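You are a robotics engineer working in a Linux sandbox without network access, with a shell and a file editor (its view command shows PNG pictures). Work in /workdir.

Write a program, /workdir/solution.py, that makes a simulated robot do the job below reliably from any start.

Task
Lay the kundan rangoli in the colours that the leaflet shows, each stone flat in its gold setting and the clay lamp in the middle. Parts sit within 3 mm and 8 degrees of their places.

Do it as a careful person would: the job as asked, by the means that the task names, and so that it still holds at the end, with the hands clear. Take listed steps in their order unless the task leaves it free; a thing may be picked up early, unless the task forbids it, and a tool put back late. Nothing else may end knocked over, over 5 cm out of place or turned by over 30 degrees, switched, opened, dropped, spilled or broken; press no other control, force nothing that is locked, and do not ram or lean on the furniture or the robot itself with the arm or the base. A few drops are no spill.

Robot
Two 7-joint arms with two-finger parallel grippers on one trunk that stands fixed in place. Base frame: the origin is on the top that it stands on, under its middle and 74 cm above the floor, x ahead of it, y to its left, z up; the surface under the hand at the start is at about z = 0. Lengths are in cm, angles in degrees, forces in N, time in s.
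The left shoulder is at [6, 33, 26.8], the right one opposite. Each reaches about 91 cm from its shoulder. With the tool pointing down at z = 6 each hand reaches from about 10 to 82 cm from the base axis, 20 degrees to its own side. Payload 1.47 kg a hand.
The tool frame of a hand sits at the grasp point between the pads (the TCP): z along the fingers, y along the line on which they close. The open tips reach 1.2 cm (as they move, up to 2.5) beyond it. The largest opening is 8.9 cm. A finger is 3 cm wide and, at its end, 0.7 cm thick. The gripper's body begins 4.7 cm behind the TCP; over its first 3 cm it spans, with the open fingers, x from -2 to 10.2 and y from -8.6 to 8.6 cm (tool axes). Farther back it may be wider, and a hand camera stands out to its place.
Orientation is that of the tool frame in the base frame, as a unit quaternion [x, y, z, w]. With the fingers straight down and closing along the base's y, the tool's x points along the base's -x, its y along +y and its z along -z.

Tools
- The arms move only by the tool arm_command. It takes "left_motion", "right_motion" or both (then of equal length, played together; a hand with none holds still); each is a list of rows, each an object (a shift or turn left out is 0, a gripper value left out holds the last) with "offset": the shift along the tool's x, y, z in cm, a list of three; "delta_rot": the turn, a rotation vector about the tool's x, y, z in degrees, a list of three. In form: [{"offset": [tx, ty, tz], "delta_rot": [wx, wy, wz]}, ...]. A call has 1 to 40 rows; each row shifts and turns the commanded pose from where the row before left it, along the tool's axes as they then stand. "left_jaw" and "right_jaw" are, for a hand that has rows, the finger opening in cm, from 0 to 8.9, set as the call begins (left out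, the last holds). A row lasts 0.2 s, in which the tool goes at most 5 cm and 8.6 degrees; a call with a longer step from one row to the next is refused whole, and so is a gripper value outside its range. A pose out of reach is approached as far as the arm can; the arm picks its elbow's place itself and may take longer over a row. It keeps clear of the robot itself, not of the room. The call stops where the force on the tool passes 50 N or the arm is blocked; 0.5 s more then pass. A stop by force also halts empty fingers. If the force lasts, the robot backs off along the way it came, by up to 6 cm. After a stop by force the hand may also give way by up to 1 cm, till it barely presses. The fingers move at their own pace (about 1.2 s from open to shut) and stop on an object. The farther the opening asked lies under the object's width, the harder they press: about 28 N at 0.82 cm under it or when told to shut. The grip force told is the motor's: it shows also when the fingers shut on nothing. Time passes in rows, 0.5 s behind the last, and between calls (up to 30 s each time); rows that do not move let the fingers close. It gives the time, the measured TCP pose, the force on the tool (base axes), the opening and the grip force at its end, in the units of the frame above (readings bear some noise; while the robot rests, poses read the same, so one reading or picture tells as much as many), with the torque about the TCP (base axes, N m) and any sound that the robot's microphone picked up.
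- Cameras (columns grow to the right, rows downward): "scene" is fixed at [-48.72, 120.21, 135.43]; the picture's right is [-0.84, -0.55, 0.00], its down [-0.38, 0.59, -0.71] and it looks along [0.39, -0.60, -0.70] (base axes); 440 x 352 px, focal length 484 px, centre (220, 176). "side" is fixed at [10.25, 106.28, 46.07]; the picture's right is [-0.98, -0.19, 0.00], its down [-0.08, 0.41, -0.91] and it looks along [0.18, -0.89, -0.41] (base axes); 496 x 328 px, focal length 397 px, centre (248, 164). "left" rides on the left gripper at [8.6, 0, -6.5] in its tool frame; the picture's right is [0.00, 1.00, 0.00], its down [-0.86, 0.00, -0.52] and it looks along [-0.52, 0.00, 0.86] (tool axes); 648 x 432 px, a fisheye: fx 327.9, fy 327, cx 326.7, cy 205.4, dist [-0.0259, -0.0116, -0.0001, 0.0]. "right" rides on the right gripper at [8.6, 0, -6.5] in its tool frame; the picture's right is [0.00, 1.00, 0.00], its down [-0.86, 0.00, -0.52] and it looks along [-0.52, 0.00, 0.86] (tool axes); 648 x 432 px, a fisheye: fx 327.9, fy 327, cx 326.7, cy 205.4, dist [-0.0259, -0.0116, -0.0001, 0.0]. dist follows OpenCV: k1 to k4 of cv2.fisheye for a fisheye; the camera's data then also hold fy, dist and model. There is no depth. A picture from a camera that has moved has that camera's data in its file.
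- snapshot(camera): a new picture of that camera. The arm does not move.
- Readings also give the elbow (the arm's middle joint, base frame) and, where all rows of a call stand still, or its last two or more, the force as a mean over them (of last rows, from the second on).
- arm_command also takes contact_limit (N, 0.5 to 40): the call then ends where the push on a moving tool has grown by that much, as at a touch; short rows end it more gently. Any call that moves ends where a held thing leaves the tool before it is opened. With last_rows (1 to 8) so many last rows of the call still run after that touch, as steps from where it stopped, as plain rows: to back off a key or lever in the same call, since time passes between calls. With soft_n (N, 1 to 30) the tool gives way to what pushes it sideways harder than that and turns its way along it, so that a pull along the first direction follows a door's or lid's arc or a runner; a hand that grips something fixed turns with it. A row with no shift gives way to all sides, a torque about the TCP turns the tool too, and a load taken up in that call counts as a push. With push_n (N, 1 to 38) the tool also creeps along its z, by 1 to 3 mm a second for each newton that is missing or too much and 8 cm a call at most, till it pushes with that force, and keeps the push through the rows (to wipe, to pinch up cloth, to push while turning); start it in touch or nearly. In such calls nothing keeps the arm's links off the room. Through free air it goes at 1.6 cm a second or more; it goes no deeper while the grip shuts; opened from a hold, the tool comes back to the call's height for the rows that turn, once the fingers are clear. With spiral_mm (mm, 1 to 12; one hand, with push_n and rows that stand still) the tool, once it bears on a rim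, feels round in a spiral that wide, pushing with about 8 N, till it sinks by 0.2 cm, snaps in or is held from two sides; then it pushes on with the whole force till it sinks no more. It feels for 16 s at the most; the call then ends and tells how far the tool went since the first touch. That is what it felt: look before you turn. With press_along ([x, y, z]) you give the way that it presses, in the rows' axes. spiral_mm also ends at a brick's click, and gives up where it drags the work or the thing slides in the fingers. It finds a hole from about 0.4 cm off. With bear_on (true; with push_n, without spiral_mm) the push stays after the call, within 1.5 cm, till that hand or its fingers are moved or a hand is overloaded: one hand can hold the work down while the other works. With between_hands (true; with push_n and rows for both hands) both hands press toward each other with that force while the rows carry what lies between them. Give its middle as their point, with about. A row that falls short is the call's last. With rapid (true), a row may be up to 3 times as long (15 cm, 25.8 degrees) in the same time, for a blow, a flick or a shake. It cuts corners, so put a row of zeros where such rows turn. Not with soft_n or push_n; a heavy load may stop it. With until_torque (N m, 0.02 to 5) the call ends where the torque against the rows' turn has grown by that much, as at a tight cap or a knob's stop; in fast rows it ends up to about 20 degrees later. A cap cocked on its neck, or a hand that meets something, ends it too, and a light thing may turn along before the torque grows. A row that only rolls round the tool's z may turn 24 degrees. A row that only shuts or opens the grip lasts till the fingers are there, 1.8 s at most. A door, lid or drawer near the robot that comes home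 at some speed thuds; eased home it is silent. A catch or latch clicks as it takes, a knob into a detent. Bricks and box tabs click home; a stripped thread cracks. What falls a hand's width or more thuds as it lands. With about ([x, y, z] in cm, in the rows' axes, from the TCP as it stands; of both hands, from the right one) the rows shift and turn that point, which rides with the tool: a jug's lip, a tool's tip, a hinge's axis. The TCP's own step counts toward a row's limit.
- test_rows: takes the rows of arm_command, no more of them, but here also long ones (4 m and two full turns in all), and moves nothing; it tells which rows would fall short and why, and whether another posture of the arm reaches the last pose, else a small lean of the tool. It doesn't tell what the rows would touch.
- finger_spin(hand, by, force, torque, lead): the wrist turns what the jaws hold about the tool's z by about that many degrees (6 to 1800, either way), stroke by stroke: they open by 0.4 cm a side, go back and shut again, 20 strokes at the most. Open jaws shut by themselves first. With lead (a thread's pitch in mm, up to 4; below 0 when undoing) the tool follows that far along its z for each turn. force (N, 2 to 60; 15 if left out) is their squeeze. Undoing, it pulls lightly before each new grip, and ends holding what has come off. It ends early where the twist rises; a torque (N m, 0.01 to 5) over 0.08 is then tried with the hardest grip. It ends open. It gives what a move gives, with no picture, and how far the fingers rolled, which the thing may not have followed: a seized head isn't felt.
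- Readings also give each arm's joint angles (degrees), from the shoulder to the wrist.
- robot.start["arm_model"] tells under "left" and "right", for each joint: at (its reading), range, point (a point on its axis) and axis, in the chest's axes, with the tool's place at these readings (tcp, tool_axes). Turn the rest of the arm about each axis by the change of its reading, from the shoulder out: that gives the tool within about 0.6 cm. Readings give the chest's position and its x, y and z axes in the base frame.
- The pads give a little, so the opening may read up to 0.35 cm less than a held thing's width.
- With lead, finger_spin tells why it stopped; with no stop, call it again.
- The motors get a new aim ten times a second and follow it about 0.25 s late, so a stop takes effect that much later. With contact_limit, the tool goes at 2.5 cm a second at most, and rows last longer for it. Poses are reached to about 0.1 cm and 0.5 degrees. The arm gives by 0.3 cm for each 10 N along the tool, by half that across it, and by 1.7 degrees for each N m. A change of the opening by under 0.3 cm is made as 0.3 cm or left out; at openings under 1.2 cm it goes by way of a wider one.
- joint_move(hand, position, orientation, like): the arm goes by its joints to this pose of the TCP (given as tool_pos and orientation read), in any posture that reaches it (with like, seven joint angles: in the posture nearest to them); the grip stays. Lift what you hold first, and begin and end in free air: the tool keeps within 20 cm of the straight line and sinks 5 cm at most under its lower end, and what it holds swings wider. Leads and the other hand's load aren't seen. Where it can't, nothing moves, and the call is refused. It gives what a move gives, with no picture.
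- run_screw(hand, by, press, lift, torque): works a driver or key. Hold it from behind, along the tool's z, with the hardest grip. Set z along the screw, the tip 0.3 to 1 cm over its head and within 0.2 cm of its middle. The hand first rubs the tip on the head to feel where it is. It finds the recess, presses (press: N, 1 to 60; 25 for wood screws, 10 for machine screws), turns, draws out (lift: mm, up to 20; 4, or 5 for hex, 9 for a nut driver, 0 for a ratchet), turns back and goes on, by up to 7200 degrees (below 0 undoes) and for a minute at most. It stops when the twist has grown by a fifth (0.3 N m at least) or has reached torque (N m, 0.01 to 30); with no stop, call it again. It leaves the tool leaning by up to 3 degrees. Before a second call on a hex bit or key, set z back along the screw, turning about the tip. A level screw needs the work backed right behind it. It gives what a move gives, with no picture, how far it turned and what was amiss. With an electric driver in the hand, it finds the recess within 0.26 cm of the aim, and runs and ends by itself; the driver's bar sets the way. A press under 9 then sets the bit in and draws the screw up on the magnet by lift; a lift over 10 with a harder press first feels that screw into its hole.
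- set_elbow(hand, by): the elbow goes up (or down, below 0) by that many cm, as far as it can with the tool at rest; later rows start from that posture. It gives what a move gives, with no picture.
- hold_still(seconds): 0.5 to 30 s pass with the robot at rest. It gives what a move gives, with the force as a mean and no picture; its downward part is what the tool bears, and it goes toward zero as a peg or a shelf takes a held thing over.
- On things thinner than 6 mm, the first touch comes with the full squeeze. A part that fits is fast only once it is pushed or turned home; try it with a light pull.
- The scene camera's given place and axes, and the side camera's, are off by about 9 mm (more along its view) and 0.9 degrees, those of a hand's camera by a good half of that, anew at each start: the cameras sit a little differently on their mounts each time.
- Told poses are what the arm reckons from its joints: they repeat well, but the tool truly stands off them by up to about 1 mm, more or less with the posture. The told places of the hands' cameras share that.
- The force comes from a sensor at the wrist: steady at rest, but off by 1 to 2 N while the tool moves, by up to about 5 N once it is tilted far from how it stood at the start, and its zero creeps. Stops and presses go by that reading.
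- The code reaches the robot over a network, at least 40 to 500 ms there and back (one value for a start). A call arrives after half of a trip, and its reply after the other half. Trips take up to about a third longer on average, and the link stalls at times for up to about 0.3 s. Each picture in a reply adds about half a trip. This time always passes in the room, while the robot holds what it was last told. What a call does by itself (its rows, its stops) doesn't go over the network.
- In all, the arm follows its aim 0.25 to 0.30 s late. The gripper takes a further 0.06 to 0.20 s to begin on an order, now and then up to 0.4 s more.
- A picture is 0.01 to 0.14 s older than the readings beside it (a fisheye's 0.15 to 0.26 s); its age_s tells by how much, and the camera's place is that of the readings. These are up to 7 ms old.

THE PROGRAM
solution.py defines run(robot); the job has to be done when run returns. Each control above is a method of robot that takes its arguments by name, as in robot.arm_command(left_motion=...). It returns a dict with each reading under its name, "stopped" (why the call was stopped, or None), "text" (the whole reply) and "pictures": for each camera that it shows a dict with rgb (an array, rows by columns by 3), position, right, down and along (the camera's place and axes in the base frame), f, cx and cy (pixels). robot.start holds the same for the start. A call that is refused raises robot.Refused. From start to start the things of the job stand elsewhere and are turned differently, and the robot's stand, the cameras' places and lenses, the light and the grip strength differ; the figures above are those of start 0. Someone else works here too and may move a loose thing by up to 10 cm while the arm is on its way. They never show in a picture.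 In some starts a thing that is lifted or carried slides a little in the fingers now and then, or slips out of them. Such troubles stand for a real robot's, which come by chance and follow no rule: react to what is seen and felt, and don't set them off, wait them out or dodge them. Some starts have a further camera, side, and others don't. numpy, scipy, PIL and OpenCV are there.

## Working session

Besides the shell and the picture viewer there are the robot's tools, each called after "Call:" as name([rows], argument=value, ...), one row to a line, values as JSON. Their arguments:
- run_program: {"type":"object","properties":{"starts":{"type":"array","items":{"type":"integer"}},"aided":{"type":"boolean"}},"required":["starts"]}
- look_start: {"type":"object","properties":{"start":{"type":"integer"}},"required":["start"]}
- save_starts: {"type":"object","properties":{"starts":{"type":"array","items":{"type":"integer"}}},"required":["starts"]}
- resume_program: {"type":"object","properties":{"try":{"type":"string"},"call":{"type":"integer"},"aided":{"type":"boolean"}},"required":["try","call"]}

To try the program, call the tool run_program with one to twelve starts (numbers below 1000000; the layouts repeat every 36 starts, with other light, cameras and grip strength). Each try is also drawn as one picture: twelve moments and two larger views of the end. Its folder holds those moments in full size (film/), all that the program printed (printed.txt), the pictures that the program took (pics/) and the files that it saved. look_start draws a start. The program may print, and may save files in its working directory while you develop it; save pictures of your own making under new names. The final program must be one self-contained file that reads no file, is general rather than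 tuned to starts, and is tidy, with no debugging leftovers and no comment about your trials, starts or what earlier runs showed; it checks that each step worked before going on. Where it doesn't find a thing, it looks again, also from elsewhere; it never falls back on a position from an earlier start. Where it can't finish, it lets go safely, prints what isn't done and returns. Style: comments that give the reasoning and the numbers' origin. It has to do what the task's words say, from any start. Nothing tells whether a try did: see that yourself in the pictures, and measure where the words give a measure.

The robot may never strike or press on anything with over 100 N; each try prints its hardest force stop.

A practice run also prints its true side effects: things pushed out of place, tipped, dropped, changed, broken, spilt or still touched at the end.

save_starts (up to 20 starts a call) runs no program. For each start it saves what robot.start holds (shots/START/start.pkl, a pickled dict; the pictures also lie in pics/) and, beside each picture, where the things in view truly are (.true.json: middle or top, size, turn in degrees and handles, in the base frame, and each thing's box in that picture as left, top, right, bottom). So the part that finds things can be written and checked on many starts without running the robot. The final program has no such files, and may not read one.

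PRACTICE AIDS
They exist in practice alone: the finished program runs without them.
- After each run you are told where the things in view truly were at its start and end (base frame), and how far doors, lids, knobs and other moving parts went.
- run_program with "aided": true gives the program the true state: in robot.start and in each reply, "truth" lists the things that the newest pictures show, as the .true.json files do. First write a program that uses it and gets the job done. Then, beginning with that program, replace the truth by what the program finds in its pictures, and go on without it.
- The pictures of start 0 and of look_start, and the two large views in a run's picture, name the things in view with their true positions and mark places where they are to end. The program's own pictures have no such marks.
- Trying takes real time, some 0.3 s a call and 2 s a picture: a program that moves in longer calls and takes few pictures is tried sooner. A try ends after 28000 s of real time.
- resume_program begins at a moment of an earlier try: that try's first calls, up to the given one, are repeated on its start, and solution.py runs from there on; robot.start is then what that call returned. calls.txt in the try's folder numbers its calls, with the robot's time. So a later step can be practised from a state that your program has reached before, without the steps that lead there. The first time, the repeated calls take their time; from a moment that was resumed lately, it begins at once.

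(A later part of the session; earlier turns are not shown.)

View /workdir/tmp/a.png

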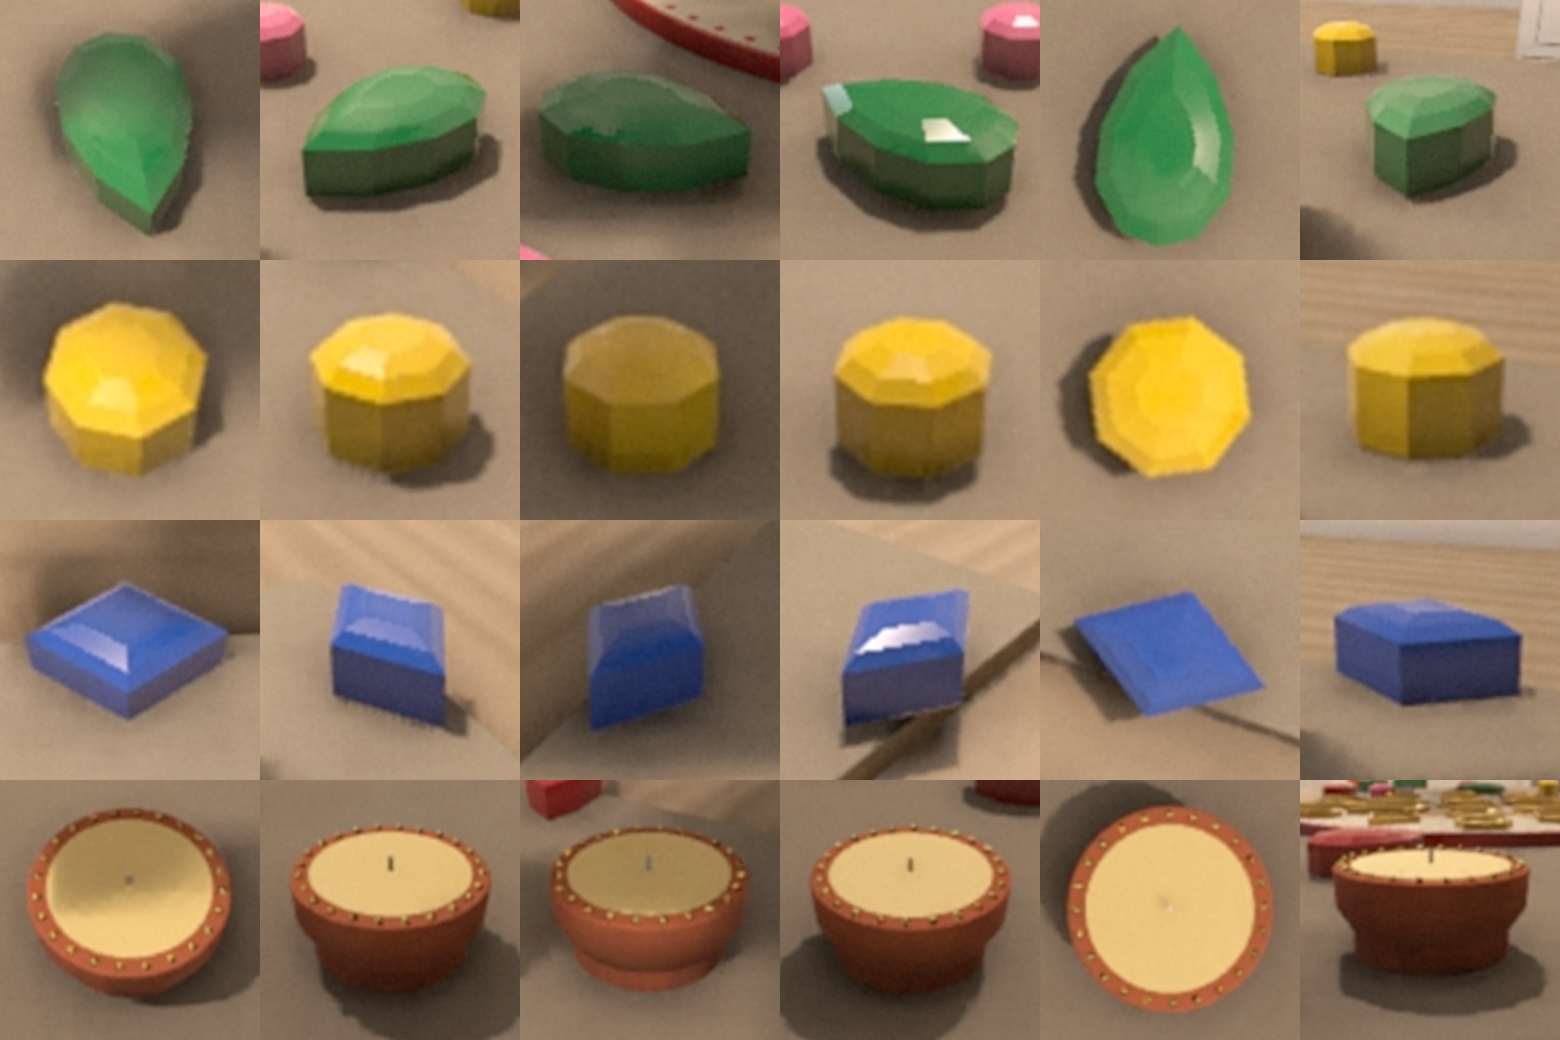

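```bash
cd /workdir; ls; ls src dev runs tmp | head -100
```

```text
dev
pics
runs
shots
solution.py
src
start0
tmp
tools_view.py
dev:
calib.py
cam.py
caps.py
kin.py
m1.py
m10.py
m11.py
m2.py
m3.py
m4.py
m5.py
m6.py
m7.py
m8.py
m9.py
ov.py
ov2.py
probe2.py
probe_common.py
t1.py

runs:
003_start7
004_start0
005_start0

src:
p1_kin.py
p2_room.py

tmp:
a.png
b.png
ba.pkl
c.png
p004.npy
p_005_start0.npy
rim_0.0_0.npy
rim_0.0_30.npy
rim_0.2_0.npy
rim_0.2_30.npy
rim_0.35_0.npy
rim_0.35_30.npy
rim_0.5_0.npy
rim_0.5_30.npy
```

```bash
cd /workdir; cat src/p1_kin.py src/p2_room.py
```

```text
import numpy as np
import cv2
from scipy.optimize import least_squares
from scipy.spatial.transform import Rotation

HANDS = ("left", "right")
UP = np.array([0.0, 0.0, 1.0])


def unit(v):
    v = np.asarray(v, float)
    return v / np.linalg.norm(v, axis=-1, keepdims=True)


def turn(axis, degrees):
    """Rotation matrices about the x, y or z axis; degrees may be an array."""
    a = np.radians(np.asarray(degrees, float))
    i = "xyz".index(axis)
    j, k = (i + 1) % 3, (i + 2) % 3
    R = np.zeros(a.shape + (3, 3))
    R[..., i, i] = 1
    R[..., j, j] = R[..., k, k] = np.cos(a)
    R[..., k, j] = np.sin(a)
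    R[..., j, k] = -np.sin(a)
    return R


def frame(R=np.eye(3), p=(0, 0, 0)):
    """4 x 4 poses from rotations and places; either may be a stack."""
    R, p = np.asarray(R, float), np.asarray(p, float)
    T = np.zeros(np.broadcast_shapes(R.shape[:-2], p.shape[:-1]) + (4, 4))
    T[..., :3, :3], T[..., :3, 3], T[..., 3, 3] = R, p, 1
    return T


def inverse(T):
    R = np.swapaxes(T[..., :3, :3], -1, -2)
    return frame(R, -(R @ T[..., :3, 3:])[..., 0])


def carry(T, points):
    """Points (n, 3) given in the frames T, in the frame that T is given in."""
    return points @ np.swapaxes(T[..., :3, :3], -1, -2) + T[..., None, :3, 3]


def shifted(T, by):
    T = np.array(T)
    T[..., :3, 3] += by
    return T


def twist(x):
    """Pose from a shift (cm) and a rotation vector (degrees)."""
    return frame(Rotation.from_rotvec(x[3:6], degrees=True).as_matrix(), x[:3])


def angle_of(R):
    return np.degrees(np.arccos(np.clip((np.trace(R[..., :3, :3], axis1=-2, axis2=-1) - 1) / 2, -1, 1)))


def tilt_of(T):
    return np.degrees(np.arccos(np.clip(T[..., 2, 2], -1, 1)))


def wrap(degrees, period=360.0):
    return (degrees + period / 2) % period - period / 2


def pointing_down(p, yaw=0.0, pitch=0.0):
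    """Tool pose with the fingers down. At yaw 0 the camera is on the robot's side; a positive
    pitch lowers the camera and turns its view toward the vertical."""
    return frame(turn("z", yaw) @ np.diag([-1.0, 1, -1]) @ turn("y", pitch), p)


# ---------------------------------------------------------------------------------------------
# Kinematics. The figures are arm_model's, turned back to all joints at zero (arm straight up),
# from the right shoulder. The left arm is the right one's mirror image at equal readings.
# ---------------------------------------------------------------------------------------------
SHOULDER = np.array([6.0, -33.0, 26.8])
ELBOW = np.array([5.25, 0, 29.3])
WRIST = np.array([-2.5, 0, 63.55])
FLANGE = np.array([-10.1, 0, 73.25])
TOOL_AT_ZERO = frame(np.diag([-1.0, -1, 1]), [-10.1, 0, 88.23])
PIVOTS = [np.zeros(3)] * 3 + [ELBOW, WRIST, WRIST, FLANGE]
Q_MIN = np.array([-175.0, -116, -175, -3, -175, -95, -175])
Q_MAX = np.array([175.0, 118, 175, 181, 175, 178, 175])
MIRROR = np.diag([1.0, -1, 1, 1])


def mirrored(hand, T):
    return MIRROR @ T @ MIRROR if hand == "left" else T


def joint_frame(j, degrees):
    R = turn("zy"[j % 2], degrees)
    return frame(R, PIVOTS[j] - R @ PIVOTS[j])


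def link_frames(q):
    """Frames of the right arm's column, its seven links and its tool, for readings (..., 7)."""
    q = np.asarray(q, float)
    frames = [frame(p=np.broadcast_to(SHOULDER, q.shape[:-1] + (3,)))]
    for j in range(7):
        frames.append(frames[-1] @ joint_frame(j, q[..., j]))
    return frames + [frames[-1] @ TOOL_AT_ZERO]


def tool_pose(hand, q):
    return mirrored(hand, link_frames(q)[-1])


def postures(hand, poses, step=10.0):
    """Joint angles that reach the tool poses (n, 4, 4), and the index of the pose of each.

    The last joint is stepped through its range. That fixes the wrist; its distance from the
    shoulder fixes the elbow, and the arm's swivel follows from joints 5 and 6 being square."""
    q7 = np.arange(-170.0, 170.1, step)
    link6 = (mirrored(hand, poses) @ inverse(TOOL_AT_ZERO))[:, None] @ joint_frame(6, -q7)
    index = np.repeat(np.arange(len(poses)), len(q7))
    q7, link6 = np.tile(q7, len(poses)), link6.reshape(-1, 4, 4)
    reach = link6[:, :3, :3] @ WRIST + link6[:, :3, 3] - SHOULDER
    upper, fore = np.linalg.norm(ELBOW), np.linalg.norm(WRIST - ELBOW)
    bend = ((reach ** 2).sum(1) - upper ** 2 - fore ** 2) / (2 * upper * fore)
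    straight = np.arctan2(ELBOW[0], ELBOW[2]) - np.arctan2(*(WRIST - ELBOW)[::2])
    q4 = np.degrees(np.arccos(np.clip(bend, -1, 1)) + straight)
    R4 = turn("y", q4)
    line, line0 = unit(reach), unit(ELBOW + R4 @ (WRIST - ELBOW))
    square0 = np.cross([0, 1.0, 0], line0)
    axis6 = link6[:, :3, 1]
    along = (axis6 * line).sum(1)
    across = np.sqrt(np.maximum(1 - along ** 2, 1e-9))
    e1 = (axis6 - along[:, None] * line) / across[:, None]
    cos = -along * (R4[:, :, 2] * line0).sum(1) / (across * (R4[:, :, 2] * square0).sum(1))
    exists = (np.abs(bend) < 1) & (np.abs(cos) < 1)
    sin = np.sqrt(np.maximum(1 - cos ** 2, 0))
    found = []
    for swivel in (1, -1):
        square = cos[:, None] * e1 + swivel * sin[:, None] * np.cross(line, e1)
        R3 = (np.stack([line, square, np.cross(line, square)], 2)
              @ np.stack([line0, square0, np.cross(line0, square0)], 1))
        R56 = np.swapaxes(R3 @ R4, 1, 2) @ link6[:, :3, :3]
        q5 = np.degrees(np.arctan2(-R56[:, 0, 1], R56[:, 1, 1]))
        q6 = np.degrees(np.arctan2(-R56[:, 2, 0], R56[:, 2, 2]))
        for s in (1, -1):
            q1 = np.degrees(np.arctan2(s * R3[:, 1, 2], s * R3[:, 0, 2]))
            q3 = np.degrees(np.arctan2(s * R3[:, 2, 1], -s * R3[:, 2, 0]))
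            found.append(np.stack([q1, s * tilt_of(R3), q3, q4, q5, q6, q7], 1))
    q = np.concatenate(found)
    keep = np.tile(exists, 4) & (joint_slack(q) > 0)
    return q[keep], np.tile(index, 4)[keep]


def joint_slack(q):
    return np.minimum(q - Q_MIN, Q_MAX - q).min(-1)


def follow(hand, q, poses):
    """Where the joints (n, 7) go when the tool moves on to poses close by with the least joint
    motion, as it does under arm_command. Also returns how far (cm) each pose is missed."""
    goal, q = mirrored(hand, poses), np.array(q, float)
    lever = 20.0  # cm of miss that one radian of turn counts for
    for _ in range(7):
        frames = link_frames(q)
        tool = frames[-1]
        spin = Rotation.from_matrix(goal[..., :3, :3] @ np.swapaxes(tool[..., :3, :3], -1, -2))
        miss = np.concatenate([goal[..., :3, 3] - tool[..., :3, 3], lever * spin.as_rotvec()], -1)
        size = np.linalg.norm(miss, axis=-1)
        if size.max() < 0.02:
            break
        columns = []
        for j in range(7):
            axis = frames[j][..., :3, 2 - j % 2]
            arm = tool[..., :3, 3] - carry(frames[j], PIVOTS[j][None])[..., 0, :]
            columns.append(np.concatenate([np.cross(axis, arm), lever * axis], -1))
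        J = np.stack(columns, -1)
        Jt = np.swapaxes(J, -1, -2)
        miss *= np.minimum(1, 4 / np.maximum(size, 1e-9))[..., None]
        q += np.degrees(Jt @ np.linalg.solve(J @ Jt + 0.3 * np.eye(6), miss[..., None]))[..., 0]
    return q, size


# ---------------------------------------------------------------------------------------------
# Shapes of the robot and the room, as balls and distance functions. The robot keeps clear only
# of itself, and the wall on the right is within reach of the elbow.
# ---------------------------------------------------------------------------------------------
def balls(capsules, spacing=0.8):
    """Rows (x, y, z, radius) along capsules (end, end, radius), spaced by a share of the radius."""
    rows = []
    for a, b, r in capsules:
        n = int(np.ceil(np.linalg.norm(np.subtract(b, a)) / (spacing * r))) + 1
        rows += [(*p, r) for p in np.linspace(a, b, n)]
    return np.array(rows)


# Outlines of the links as the cameras show them, in the frame of the arm straight up.
LINK_BALLS = [balls(c) for c in (
    [((0, 0, -24), (0, 0, -12), 4.7)],
    [((0, 0, -8.5), (0, 0, 0), 4.7), ((0, 3.5, 0), (0, 6, 0), 4.8)],
    [((0, 8.5, 0), (0, 8.5, 12), 4.8), ((0, 5, 12), (0, 0, 12), 4.8), ((0, 0, 15), (0, 0, 18), 4.5)],
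    [((1.5, 0, 21), (5.25, 0, 29.3), 4.5), ((5.25, -3, 29.3), (5.25, -6, 29.3), 4.4)],
    [((5.25, -8, 29.3), (-2.5, -8, 39), 4.3), ((-2.5, -4, 39), (-2.5, 0, 39.5), 4.4),
     ((-2.5, 0, 43), (-2.5, 0, 46), 4.1)],
    [((-2.5, 0, 49), (-2.5, 0, 51), 4.0), ((-2.5, -3, 54), (-2.5, -6.5, 63.55), 3.7)],
    [((-2.5, -3.5, 63.55), (-2.5, 2, 63.55), 4.0), ((-6, 0, 63.55), (-6, 0, 63.55), 4.0),
     ((-10.1, 0, 62), (-10.1, 0, 71), 4.1)],
)]
LINK_OF_BALL = np.concatenate([[k] * len(b) for k, b in enumerate(LINK_BALLS)])
LINK_RADII = np.concatenate([b[:, 3] for b in LINK_BALLS])
# The camera mast between the arms: foot, bracket, pole.
MAST_BALLS = balls([((0, 0, 0), (0, 0, 5), 4.5), ((6, 0, 10), (-8, 0, 10), 3.0),
                    ((0, 0, 12), (-17, 0, 80), 2.5), ((-12, 0, 92), (0, 0, 100), 7.0)])
WIDEST = 8.9
FINGER_WIDTH = 3.0


def tip_reach(opening):
    """How far the finger tips stand beyond the TCP: they swing on 5.5 cm links."""
    return 2.5 - 5.5 + np.sqrt(5.5 ** 2 - (opening / 2 - 0.9) ** 2)


def hand_balls(opening):
    """The gripper behind its fingers' ends, in the tool frame."""
    y, z = opening / 2, tip_reach(opening)
    parts = [((0, 0, -9), (0, 0, -15), 4.2), ((-4.2, 0, -9), (-4.2, 0, -12), 1.8),
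             ((9, 0, -7.0), (9, 0, -7.0), 2.0), ((7.5, 0, -8.2), (3, 0, -11), 1.0)]
    for s in (1, -1):
        parts += [((0, s * 2.5, -6.7), (0, s * 3.5, -9), 2.4),
                  ((0, s * (y + 1.2), z - 5.0), (0, s * (y + 2.6), z - 6.5), 1.6),
                  ((0, s * (y + 2.6), z - 6.5), (0, s * 4.5, -9), 1.6)]
        parts += [((x, s * (y + 0.5), z - 0.8), (x, s * (y + 0.7), z - 4), 0.9) for x in (-0.8, 0.8)]
    return balls(parts, 1.0)


def arm_points(hand, q):
    """Centres of the link balls, and the tool's pose, in the base frame."""
    frames = link_frames(q)
    points = np.concatenate([carry(T, b[:, :3]) for T, b in zip(frames, LINK_BALLS)], -2)
    return points * ([1, -1, 1] if hand == "left" else 1), mirrored(hand, frames[-1])


def gaps(points, radii, others, other_radii):
    """Smallest gap from each ball (..., n) to the other balls (..., m)."""
    square = ((points ** 2).sum(-1)[..., None] + (others ** 2).sum(-1)[..., None, :]
              - 2 * points @ np.swapaxes(others, -1, -2))
    return (np.sqrt(np.maximum(square, 0)) - other_radii).min(-1) - radii


def outside(excess):
    """Distance to a box or wedge, from the distances to its faces (last axis)."""
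    return np.linalg.norm(np.maximum(excess, 0), axis=-1) + np.minimum(excess.max(-1), 0)


LEAFLET_SLOPE = np.radians(60.0)
LEAFLET_SIZE = (42.0, 29.7)  # A3
MAT_TOP = 0.9


class Room:
    """What stands fast. Everything in it is square to the robot's base."""

    def __init__(self, right_wall, front_wall, leaflet_foot, mat):
        self.right_wall, self.front_wall = right_wall, front_wall
        self.leaflet_foot = leaflet_foot  # x, y of the middle of the sheet's lower edge
        self.mat = mat                    # x from, x to, y from, y to

    def to_walls(self, P):
        return np.minimum(P[..., 1] - self.right_wall, self.front_wall - P[..., 0])

    def to_leaflet(self, P):
        """The sheet and the prop behind it, taken as one wedge up to the wall."""
        x, y, z = P[..., 0] - self.leaflet_foot[0], P[..., 1] - self.leaflet_foot[1], P[..., 2]
        face = np.maximum(z * np.cos(LEAFLET_SLOPE) - x * np.sin(LEAFLET_SLOPE),
                          z - LEAFLET_SIZE[1] * np.sin(LEAFLET_SLOPE) - 0.5)
        return outside(np.stack([face, np.abs(y) - LEAFLET_SIZE[0] / 2], -1))

    def to_mat(self, P):
        x0, x1, y0, y1 = self.mat
        return outside(np.stack([np.abs(P[..., 0] - (x0 + x1) / 2) - (x1 - x0) / 2,
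                                 np.abs(P[..., 1] - (y0 + y1) / 2) - (y1 - y0) / 2,
                                 P[..., 2] - MAT_TOP], -1))


OVER_PARTS = 5.5  # no part reaches higher, not even the lamp's wick on the plate


class Space:
    """Clearance of one arm while the other stands still. Each figure has its safety margin taken
    off, so that anything over 0 is free."""

    def __init__(self, room, hand, other_q, opening):
        self.room, self.hand = room, hand
        self.gripper = hand_balls(opening)
        points, tool = arm_points("left" if hand == "right" else "right", other_q)
        wide = hand_balls(WIDEST)
        self.others = np.vstack([points, carry(tool, wide[:, :3])])
        self.other_radii = np.concatenate([LINK_RADII, wide[:, 3]])

    def of_hand(self, tools):
        P, r = carry(tools, self.gripper[:, :3]), self.gripper[:, 3]
        return np.minimum.reduce([
            self.room.to_walls(P) - r - 2.0, self.room.to_leaflet(P) - r - 0.7,
            gaps(P, r, MAST_BALLS[:, :3], MAST_BALLS[:, 3]) - 0.7,
            gaps(P, r, self.others, self.other_radii) - 1.5]).min(-1)

    def of_arm(self, q, travelling=False):
        """With travelling, the whole hand also has to pass over whatever lies on the table."""
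        points, tools = arm_points(self.hand, q)
        P, r = points[..., LINK_OF_BALL > 0, :], LINK_RADII[LINK_OF_BALL > 0]
        room = np.minimum.reduce([
            self.room.to_walls(P) - r - 3.0, self.room.to_leaflet(P) - r - 2.0,
            P[..., 2] - r - OVER_PARTS, gaps(P, r, MAST_BALLS[:, :3], MAST_BALLS[:, 3]) - 2.0,
            gaps(P, r, self.others, self.other_radii) - 3.0]).min(-1)
        grip, grip_r = carry(tools, self.gripper[:, :3]), self.gripper[:, 3]

        def links(a, b):
            pick = (LINK_OF_BALL >= a) & (LINK_OF_BALL <= b)
            return points[..., pick, :], LINK_RADII[pick]
        own = np.minimum.reduce([gaps(*links(5, 6), *links(0, 2)).min(-1) - 0.5,
                                 gaps(*links(4, 4), *links(0, 1)).min(-1) - 0.5,
                                 gaps(grip, grip_r, *links(0, 4)).min(-1) - 0.7])
        free = np.minimum.reduce([room, own, self.of_hand(tools)])
        if travelling:
            free = np.minimum(free, (grip[..., 2] - grip_r).min(-1) - OVER_PARTS)
        return free

    def passable(self, a, b, floor=0.0):
        steps = int(np.ceil((np.abs(b - a) * JOINT_LEVERS).sum() / 120)) + 2
        return self.of_arm(np.linspace(a, b, steps), True).min() >= floor

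    def route(self, start, goal, rng):
        """Postures to go through, straight if possible, else by two trees grown toward each other."""
        # An end that is itself inside a margin may be left or reached at that clearance.
        floor = min(0.0, self.of_arm(np.array([start, goal]), True).min() - 0.2)
        if self.passable(start, goal, floor):
            return [goal]
        trees = [[[start]], [[goal]]]
        for attempt in range(600):
            grown, other = trees[attempt % 2], trees[1 - attempt % 2]
            spread = 15 + attempt / 6
            aim = start + rng.random() * (goal - start) + rng.normal(0, spread, 7)
            branch = min(grown, key=lambda path: effort(path[-1], aim))
            step = branch[-1] + (aim - branch[-1]) * min(1, 60 / effort(branch[-1], aim))
            step = np.clip(step, Q_MIN + 4, Q_MAX - 4)
            if not self.passable(branch[-1], step, floor):
                continue
            grown.append(branch + [step])
            meeting = min(other, key=lambda path: effort(path[-1], step))
            if self.passable(step, meeting[-1], floor):
                path = grown[-1] + meeting[::-1]
                return self.shortened(path if attempt % 2 == 0 else path[::-1], floor)
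        return None

    def shortened(self, path, floor):
        kept, i = [], 0
        while i < len(path) - 1:
            i = next(j for j in range(len(path) - 1, i, -1)
                     if j == i + 1 or self.passable(path[i], path[j], floor))
            kept.append(path[i])
        return kept


# How far (cm) each joint is from the farthest thing that it swings, roughly.
JOINT_LEVERS = np.array([60.0, 60, 50, 50, 28, 28, 10])


def effort(a, b):
    return np.sqrt((((b - a) * JOINT_LEVERS / 60) ** 2).sum(-1))


def awkwardness(q):
    """Cost of a posture: best with the elbow up, the wrist straight and no joint near its end."""
    elbow_height = np.cos(np.radians(q[..., 1]))
    return (25 * (1 - elbow_height) + np.abs(q[..., 2]) / 8 + np.abs(q[..., 4]) / 8
            + 2 * np.maximum(15 - joint_slack(q), 0))
```

```bash
cd /workdir; cat dev/cam.py dev/calib.py dev/probe2.py dev/m11.py tools_view.py
```

```text
import numpy as np, cv2, pickle
from scipy.spatial.transform import Rotation as Rot
class Cam:
    def __init__(s,p):
        s.rgb=p['rgb']; s.c=np.array(p['position'],float)
        R=np.array([p['right'],p['down'],p['along']],float).T
        u,_,vt=np.linalg.svd(R); s.R=u@vt
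        s.fx=p['f']; s.fy=p.get('fy',p['f']); s.cx=p['cx']; s.cy=p['cy']; s.k=p.get('dist'); s.fish=p.get('model')=='fisheye'
    def proj(s,P):
        q=(np.asarray(P,float)-s.c)@s.R
        if s.fish:
            r=np.hypot(q[...,0],q[...,1])+1e-12; t=np.arctan2(r,q[...,2]); t2=t*t; k=s.k
            m=t*(1+t2*(k[0]+t2*(k[1]+t2*(k[2]+t2*k[3]))))/r
        else: m=1/q[...,2]
        return np.stack([s.fx*m*q[...,0]+s.cx,s.fy*m*q[...,1]+s.cy],-1)
    def rays(s,uv):
        uv=np.asarray(uv,float); x=(uv[...,0]-s.cx)/s.fx; y=(uv[...,1]-s.cy)/s.fy
        if s.fish:
            d=np.hypot(x,y)+1e-12; t=d.copy(); k=s.k
            for _ in range(8):
                t2=t*t; t=d/(1+t2*(k[0]+t2*(k[1]+t2*(k[2]+t2*k[3]))))
            q=np.stack([np.sin(t)*x/d,np.sin(t)*y/d,np.cos(t)],-1)
        else:
            q=np.stack([x,y,np.ones_like(x)],-1); q/=np.linalg.norm(q,axis=-1,keepdims=True)
        return q@s.R.T
    def onz(s,uv,z):
        d=s.rays(uv); return s.c+d*((z-s.c[2])/d[...,2])[...,None]
    def ortho(s,x0,x1,y0,y1,z,res):
        X,Y=np.meshgrid(np.arange(x1,x0,-1/res),np.arange(y1,y0,-1/res),indexing='ij')
        P=np.stack([X,Y,np.full_like(X,z)],-1); uv=s.proj(P).astype(np.float32)
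        ok=((P-s.c)@s.R[:,2])>0
        uv[~ok]=-5
        return cv2.remap(s.rgb,uv[...,0],uv[...,1],cv2.INTER_CUBIC)
def load(run):
    d=pickle.load(open(f'/workdir/runs/{run}/data.pkl','rb'))
    V=[]
    for e in d['log']:
        c=Cam(e['rep']['pictures'][e['cam']]); c.name=e['cam']; c.last=e['last']; c.truth=e['rep'].get('truth'); V.append(c)
    return d,V
def save(name,rgb): cv2.imwrite('/workdir/tmp/'+name,rgb[...,::-1])
from cam import *
from scipy.optimize import least_squares
import copy
def dots(v):
    f=v.rgb.astype(np.float32)+4
    red=cv2.GaussianBlur(np.log(f[...,0]/f[...,1]),(0,0),0.7)
    th=red-cv2.morphologyEx(red,cv2.MORPH_OPEN,cv2.getStructuringElement(cv2.MORPH_ELLIPSE,(15,15)))
    gb=cv2.GaussianBlur(np.log(f[...,1]/f[...,2]),(0,0),0.7)
    mx=(th==cv2.dilate(th,np.ones((5,5))))&(th>0.2)&(gb<0.45)&(f[...,0]>60)
    out=[]
    for y,x in zip(*np.nonzero(mx)):
        if not(8<x<639 and 8<y<423): continue
        w=th[y-7:y+8,x-7:x+8]; m=(w>0.5*th[y,x]).astype(np.uint8); n,l=cv2.connectedComponents(m); m=l==l[7,7]
        if m[0].any() or m[-1].any() or m[:,0].any() or m[:,-1].any(): continue
        w=(w-0.5*th[y,x])*m; yy,xx=np.mgrid[-7:8,-7:8]
        out.append((x+(w*xx).sum()/w.sum(),y+(w*yy).sum()/w.sum()))
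    return np.array(out)
def model(p):
    a=np.radians(np.r_[np.arange(72)*5,np.arange(24)*15]+p[3]); r=np.r_[[p[4]]*72,[p[5]]*24]
    return np.stack([p[0]+r*np.cos(a),p[1]+r*np.sin(a),np.full(96,p[2])],1)
def adj(v,p):
    c=copy.copy(v); o=6 if v.name=='left' else 16; p=p[o:o+10]
    c.c=v.c+v.R@p[0:3]; c.R=v.R@Rot.from_rotvec(p[3:6],degrees=True).as_matrix()
    c.fx=v.fx*(1+p[6]); c.fy=v.fy*(1+p[6]); c.cx=v.cx+p[7]; c.cy=v.cy+p[8]; c.k=v.k+np.r_[p[9],0,0,0]
    return c
def get(run):
    d,V=load(run); p=np.load(f'/workdir/tmp/p_{run}.npy'); out=[]
    for v,e in zip(V,d['log']):
        v.tag=e['tag']; out.append(adj(v,p) if v.fish else v)
    return d,out
if __name__=='__main__':
    np.set_printoptions(suppress=True,precision=3,linewidth=150)
    d,V=load('005_start0'); V=[v for v,e in zip(V,d['log']) if e['tag']=='plate']
    D=[dots(v) for v in V]; q=np.load('/workdir/tmp/p004.npy'); p=np.r_[q,np.zeros(10)]
    # rough right-hand start: centre of the inner dots
    best=None
    for sh in np.mgrid[-1:1.01:.1,-1:1.01:.1,-.9:.91:.3].reshape(3,-1).T:
        pp=p.copy(); pp[16:19]=sh; sc=sum(np.minimum(np.linalg.norm(adj(V[i],pp).proj(model(p))[:,None]-D[i][None],axis=2).min(1),4).sum() for i in range(5,10))
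        if best is None or sc<best[0]: best=sc,pp
    p=best[1]
    for gate in (5,5,4,2,1.5):
        M=[]
        for i in range(len(V)):
            dd=np.linalg.norm(adj(V[i],p).proj(model(p))[:,None]-D[i][None],axis=2); j=dd.argmin(1); ok=dd.min(1)<gate
            M.append((i,np.nonzero(ok)[0],D[i][j[ok]]))
        W=np.r_[[.5]*6,100,.3,.3,100]
        def res(x,prior=True):
            p=x[:26]; m=model(p); r=[]
            for i,k,uv in M:
                c=adj(V[i],p); e=x[26+6*i:32+6*i]; c.c=c.c+e[:3]; c.R=Rot.from_rotvec(e[3:],degrees=True).as_matrix()@c.R; r.append((c.proj(m[k])-uv).ravel())
            return np.concatenate(r+[p[6:16]*W*.3,p[16:26]*W*.3,x[26:]*np.tile([.15/.05]*3+[.15/.1]*3,len(V))]) if prior else r
        s=least_squares(res,np.r_[p,np.zeros(6*len(V))],loss='soft_l1',f_scale=0.4); p=s.x[:26]
    print(p[:6],p[6:16],p[16:],sep='\n'); print([(len(r)//2,round(float(np.sqrt(np.mean(r**2))),2)) for r in res(s.x,False)]); print(s.x[26:].reshape(-1,6))
    np.save('/workdir/tmp/p_005_start0.npy',p)

import time,pickle
class Bot:
    def __init__(s,robot,room):
        s.r=robot; s.last=robot.start; s.log=[]; s.room=room; s.rng=np.random.default_rng(0); s.cmd={h:s.pose(h) for h in HANDS}
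    def pose(s,h): return frame(Rotation.from_quat(s.last[h+'_orientation']).as_matrix(),s.last[h+'_tool_pos'])
    def q(s,h): return np.array(s.last[h+'_joint angles'])
    def space(s,h): return Space(s.room,h,s.q('left' if h=='right' else 'right'),s.last[h+'_grip_width'])
    def note(s,rep):
        s.last=rep
        for l in rep['text'].split('\n'):
            if 'leant' in l or 'stopped' in l: print('   !!',l)
    def travel(s,h,T):
        sp=s.space(h); Q,_=postures(h,T[None],4); c=sp.of_arm(Q); ok=c>0
        if not ok.any(): print('no posture',T[:3,3],c.max() if len(c) else None); return False
        Q=Q[ok]; q=Q[np.argmin(awkwardness(Q)+0.2*effort(s.q(h),Q)+3*np.maximum(3-c[ok],0))]
        return s.travel_q(h,q)
    def travel_q(s,h,q):
        t=time.time(); path=s.space(h).route(s.q(h),q,s.rng)
        if path is None: print('no route'); return False
        for p in path:
            T=tool_pose(h,p); c0=s.last['clock']; dq=np.abs(p-s.q(h)).max()
            try: s.note(s.r.joint_move(hand=h,position=T[:3,3].tolist(),orientation=Rotation.from_matrix(T[:3,:3]).as_quat().tolist(),like=p.tolist()))
            except s.r.Refused as e: print('refused',e,np.round(p)); return False
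            s.cmd[h]=T
            print('jm',h,np.round(T[:3,3],1),len(path),'dq %.0f'%dq,'dt %.1f'%(s.last['clock']-c0),'qerr %.1f'%np.abs(s.q(h)-p).max(),'perr',np.round(s.pose(h)[:3,3]-T[:3,3],2),'%.2f'%angle_of(inverse(T)@s.pose(h)),'real %.1f'%(time.time()-t))
        return True
    def rows(s,A,B,step=4.0,ang=8.0):
        rv=Rotation.from_matrix(A[:3,:3].T@B[:3,:3]).as_rotvec(degrees=True); d=B[:3,3]-A[:3,3]
        n=int(max(1,np.ceil(np.linalg.norm(d)/step),np.ceil(np.linalg.norm(rv)/ang))); out=[];R=A[:3,:3]
        for i in range(n):
            out.append({'offset':(R.T@d/n).tolist(),'delta_rot':(rv/n).tolist()}); R=R@Rotation.from_rotvec(rv/n,degrees=True).as_matrix()
        return out
    def line(s,h,T,jaw=None,step=4.0,still=0,**kw):
        if jaw is not None: kw[h+'_jaw']=jaw
        s.note(s.r.arm_command(**{h+'_motion':s.rows(s.cmd[h],T,step)+[{'offset':[0,0,0]}]*still},**kw))
        s.cmd[h]=T if s.last['stopped'] is None else s.pose(h)
        print('line',h,np.round(T[:3,3],2),'perr',np.round(s.pose(h)[:3,3]-T[:3,3],2),'%.2f'%angle_of(inverse(T)@s.pose(h)),s.last[h+'_grip_width'],s.last[h+'_wrist_force'],s.last['stopped'])
    def snap(s,c,tag='',wait=0.5):
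        if wait: s.note(s.r.hold_still(seconds=wait))
        rep=s.r.snapshot(camera=c)
        s.log.append({'cam':c,'tag':tag,'rep':dict(rep),'last':{k:v for k,v in s.last.items() if k!='pictures'}})
    def save(s): pickle.dump({'start':s.r.start,'log':s.log},open('data.pkl','wb'))
def aimed(target,dist,yaw,pitch,off=0):
    T=pointing_down([0,0,0],yaw,pitch); a=np.radians(31.2+off)
    return shifted(T,np.array(target)-T[:3,:3]@(np.array([8.6,0,-6.5])+dist*np.array([-np.sin(a),0,np.cos(a)])))
from calib import *
from ov import grid
d,V=get('005_start0'); ims=[]
def crop(v,X,half,out=260):
    a=np.array(X)-v.c; dist=np.linalg.norm(a); a/=dist; r=np.cross(a,[0,0,1.]); r/=np.linalg.norm(r); u=np.cross(a,r)
    g=np.linspace(-half,half,out); P=np.array(X)+g[None,:,None]*r+g[:,None,None]*u; uv=v.proj(P).astype(np.float32)
    im=cv2.remap(v.rgb,uv[...,0],uv[...,1],cv2.INTER_CUBIC); return (255*(im/255.)**.8).astype(np.uint8)
for tag,X,h in (('drop',[37.3,37.1,1.9],3.3),('oct2',[46.2,43.7,1.9],2.2),('dia',[50.1,52.1,1.9],3),('lamp',[31.1,-15.7,2.1],3.5)):
    ims+=[crop(v,X,h) for v in V if v.tag==tag][:6]
save('a.png',grid(ims,6))
import sys, cv2, numpy as np
# usage: out scale cols files...
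out=sys.argv[1]; sc=float(sys.argv[2]); cols=int(sys.argv[3])
ims=[cv2.imread(f) for f in sys.argv[4:]]
ims=[cv2.resize(i,None,fx=sc,fy=sc,interpolation=cv2.INTER_CUBIC if sc>1 else cv2.INTER_AREA) for i in ims]
H=max(i.shape[0] for i in ims);W=max(i.shape[1] for i in ims)
rows=(len(ims)+cols-1)//cols
M=np.zeros((rows*H,cols*W,3),np.uint8)
for k,i in enumerate(ims):
    M[k//cols*H:k//cols*H+i.shape[0],k%cols*W:k%cols*W+i.shape[1]]=i
cv2.imwrite(out,M)
```

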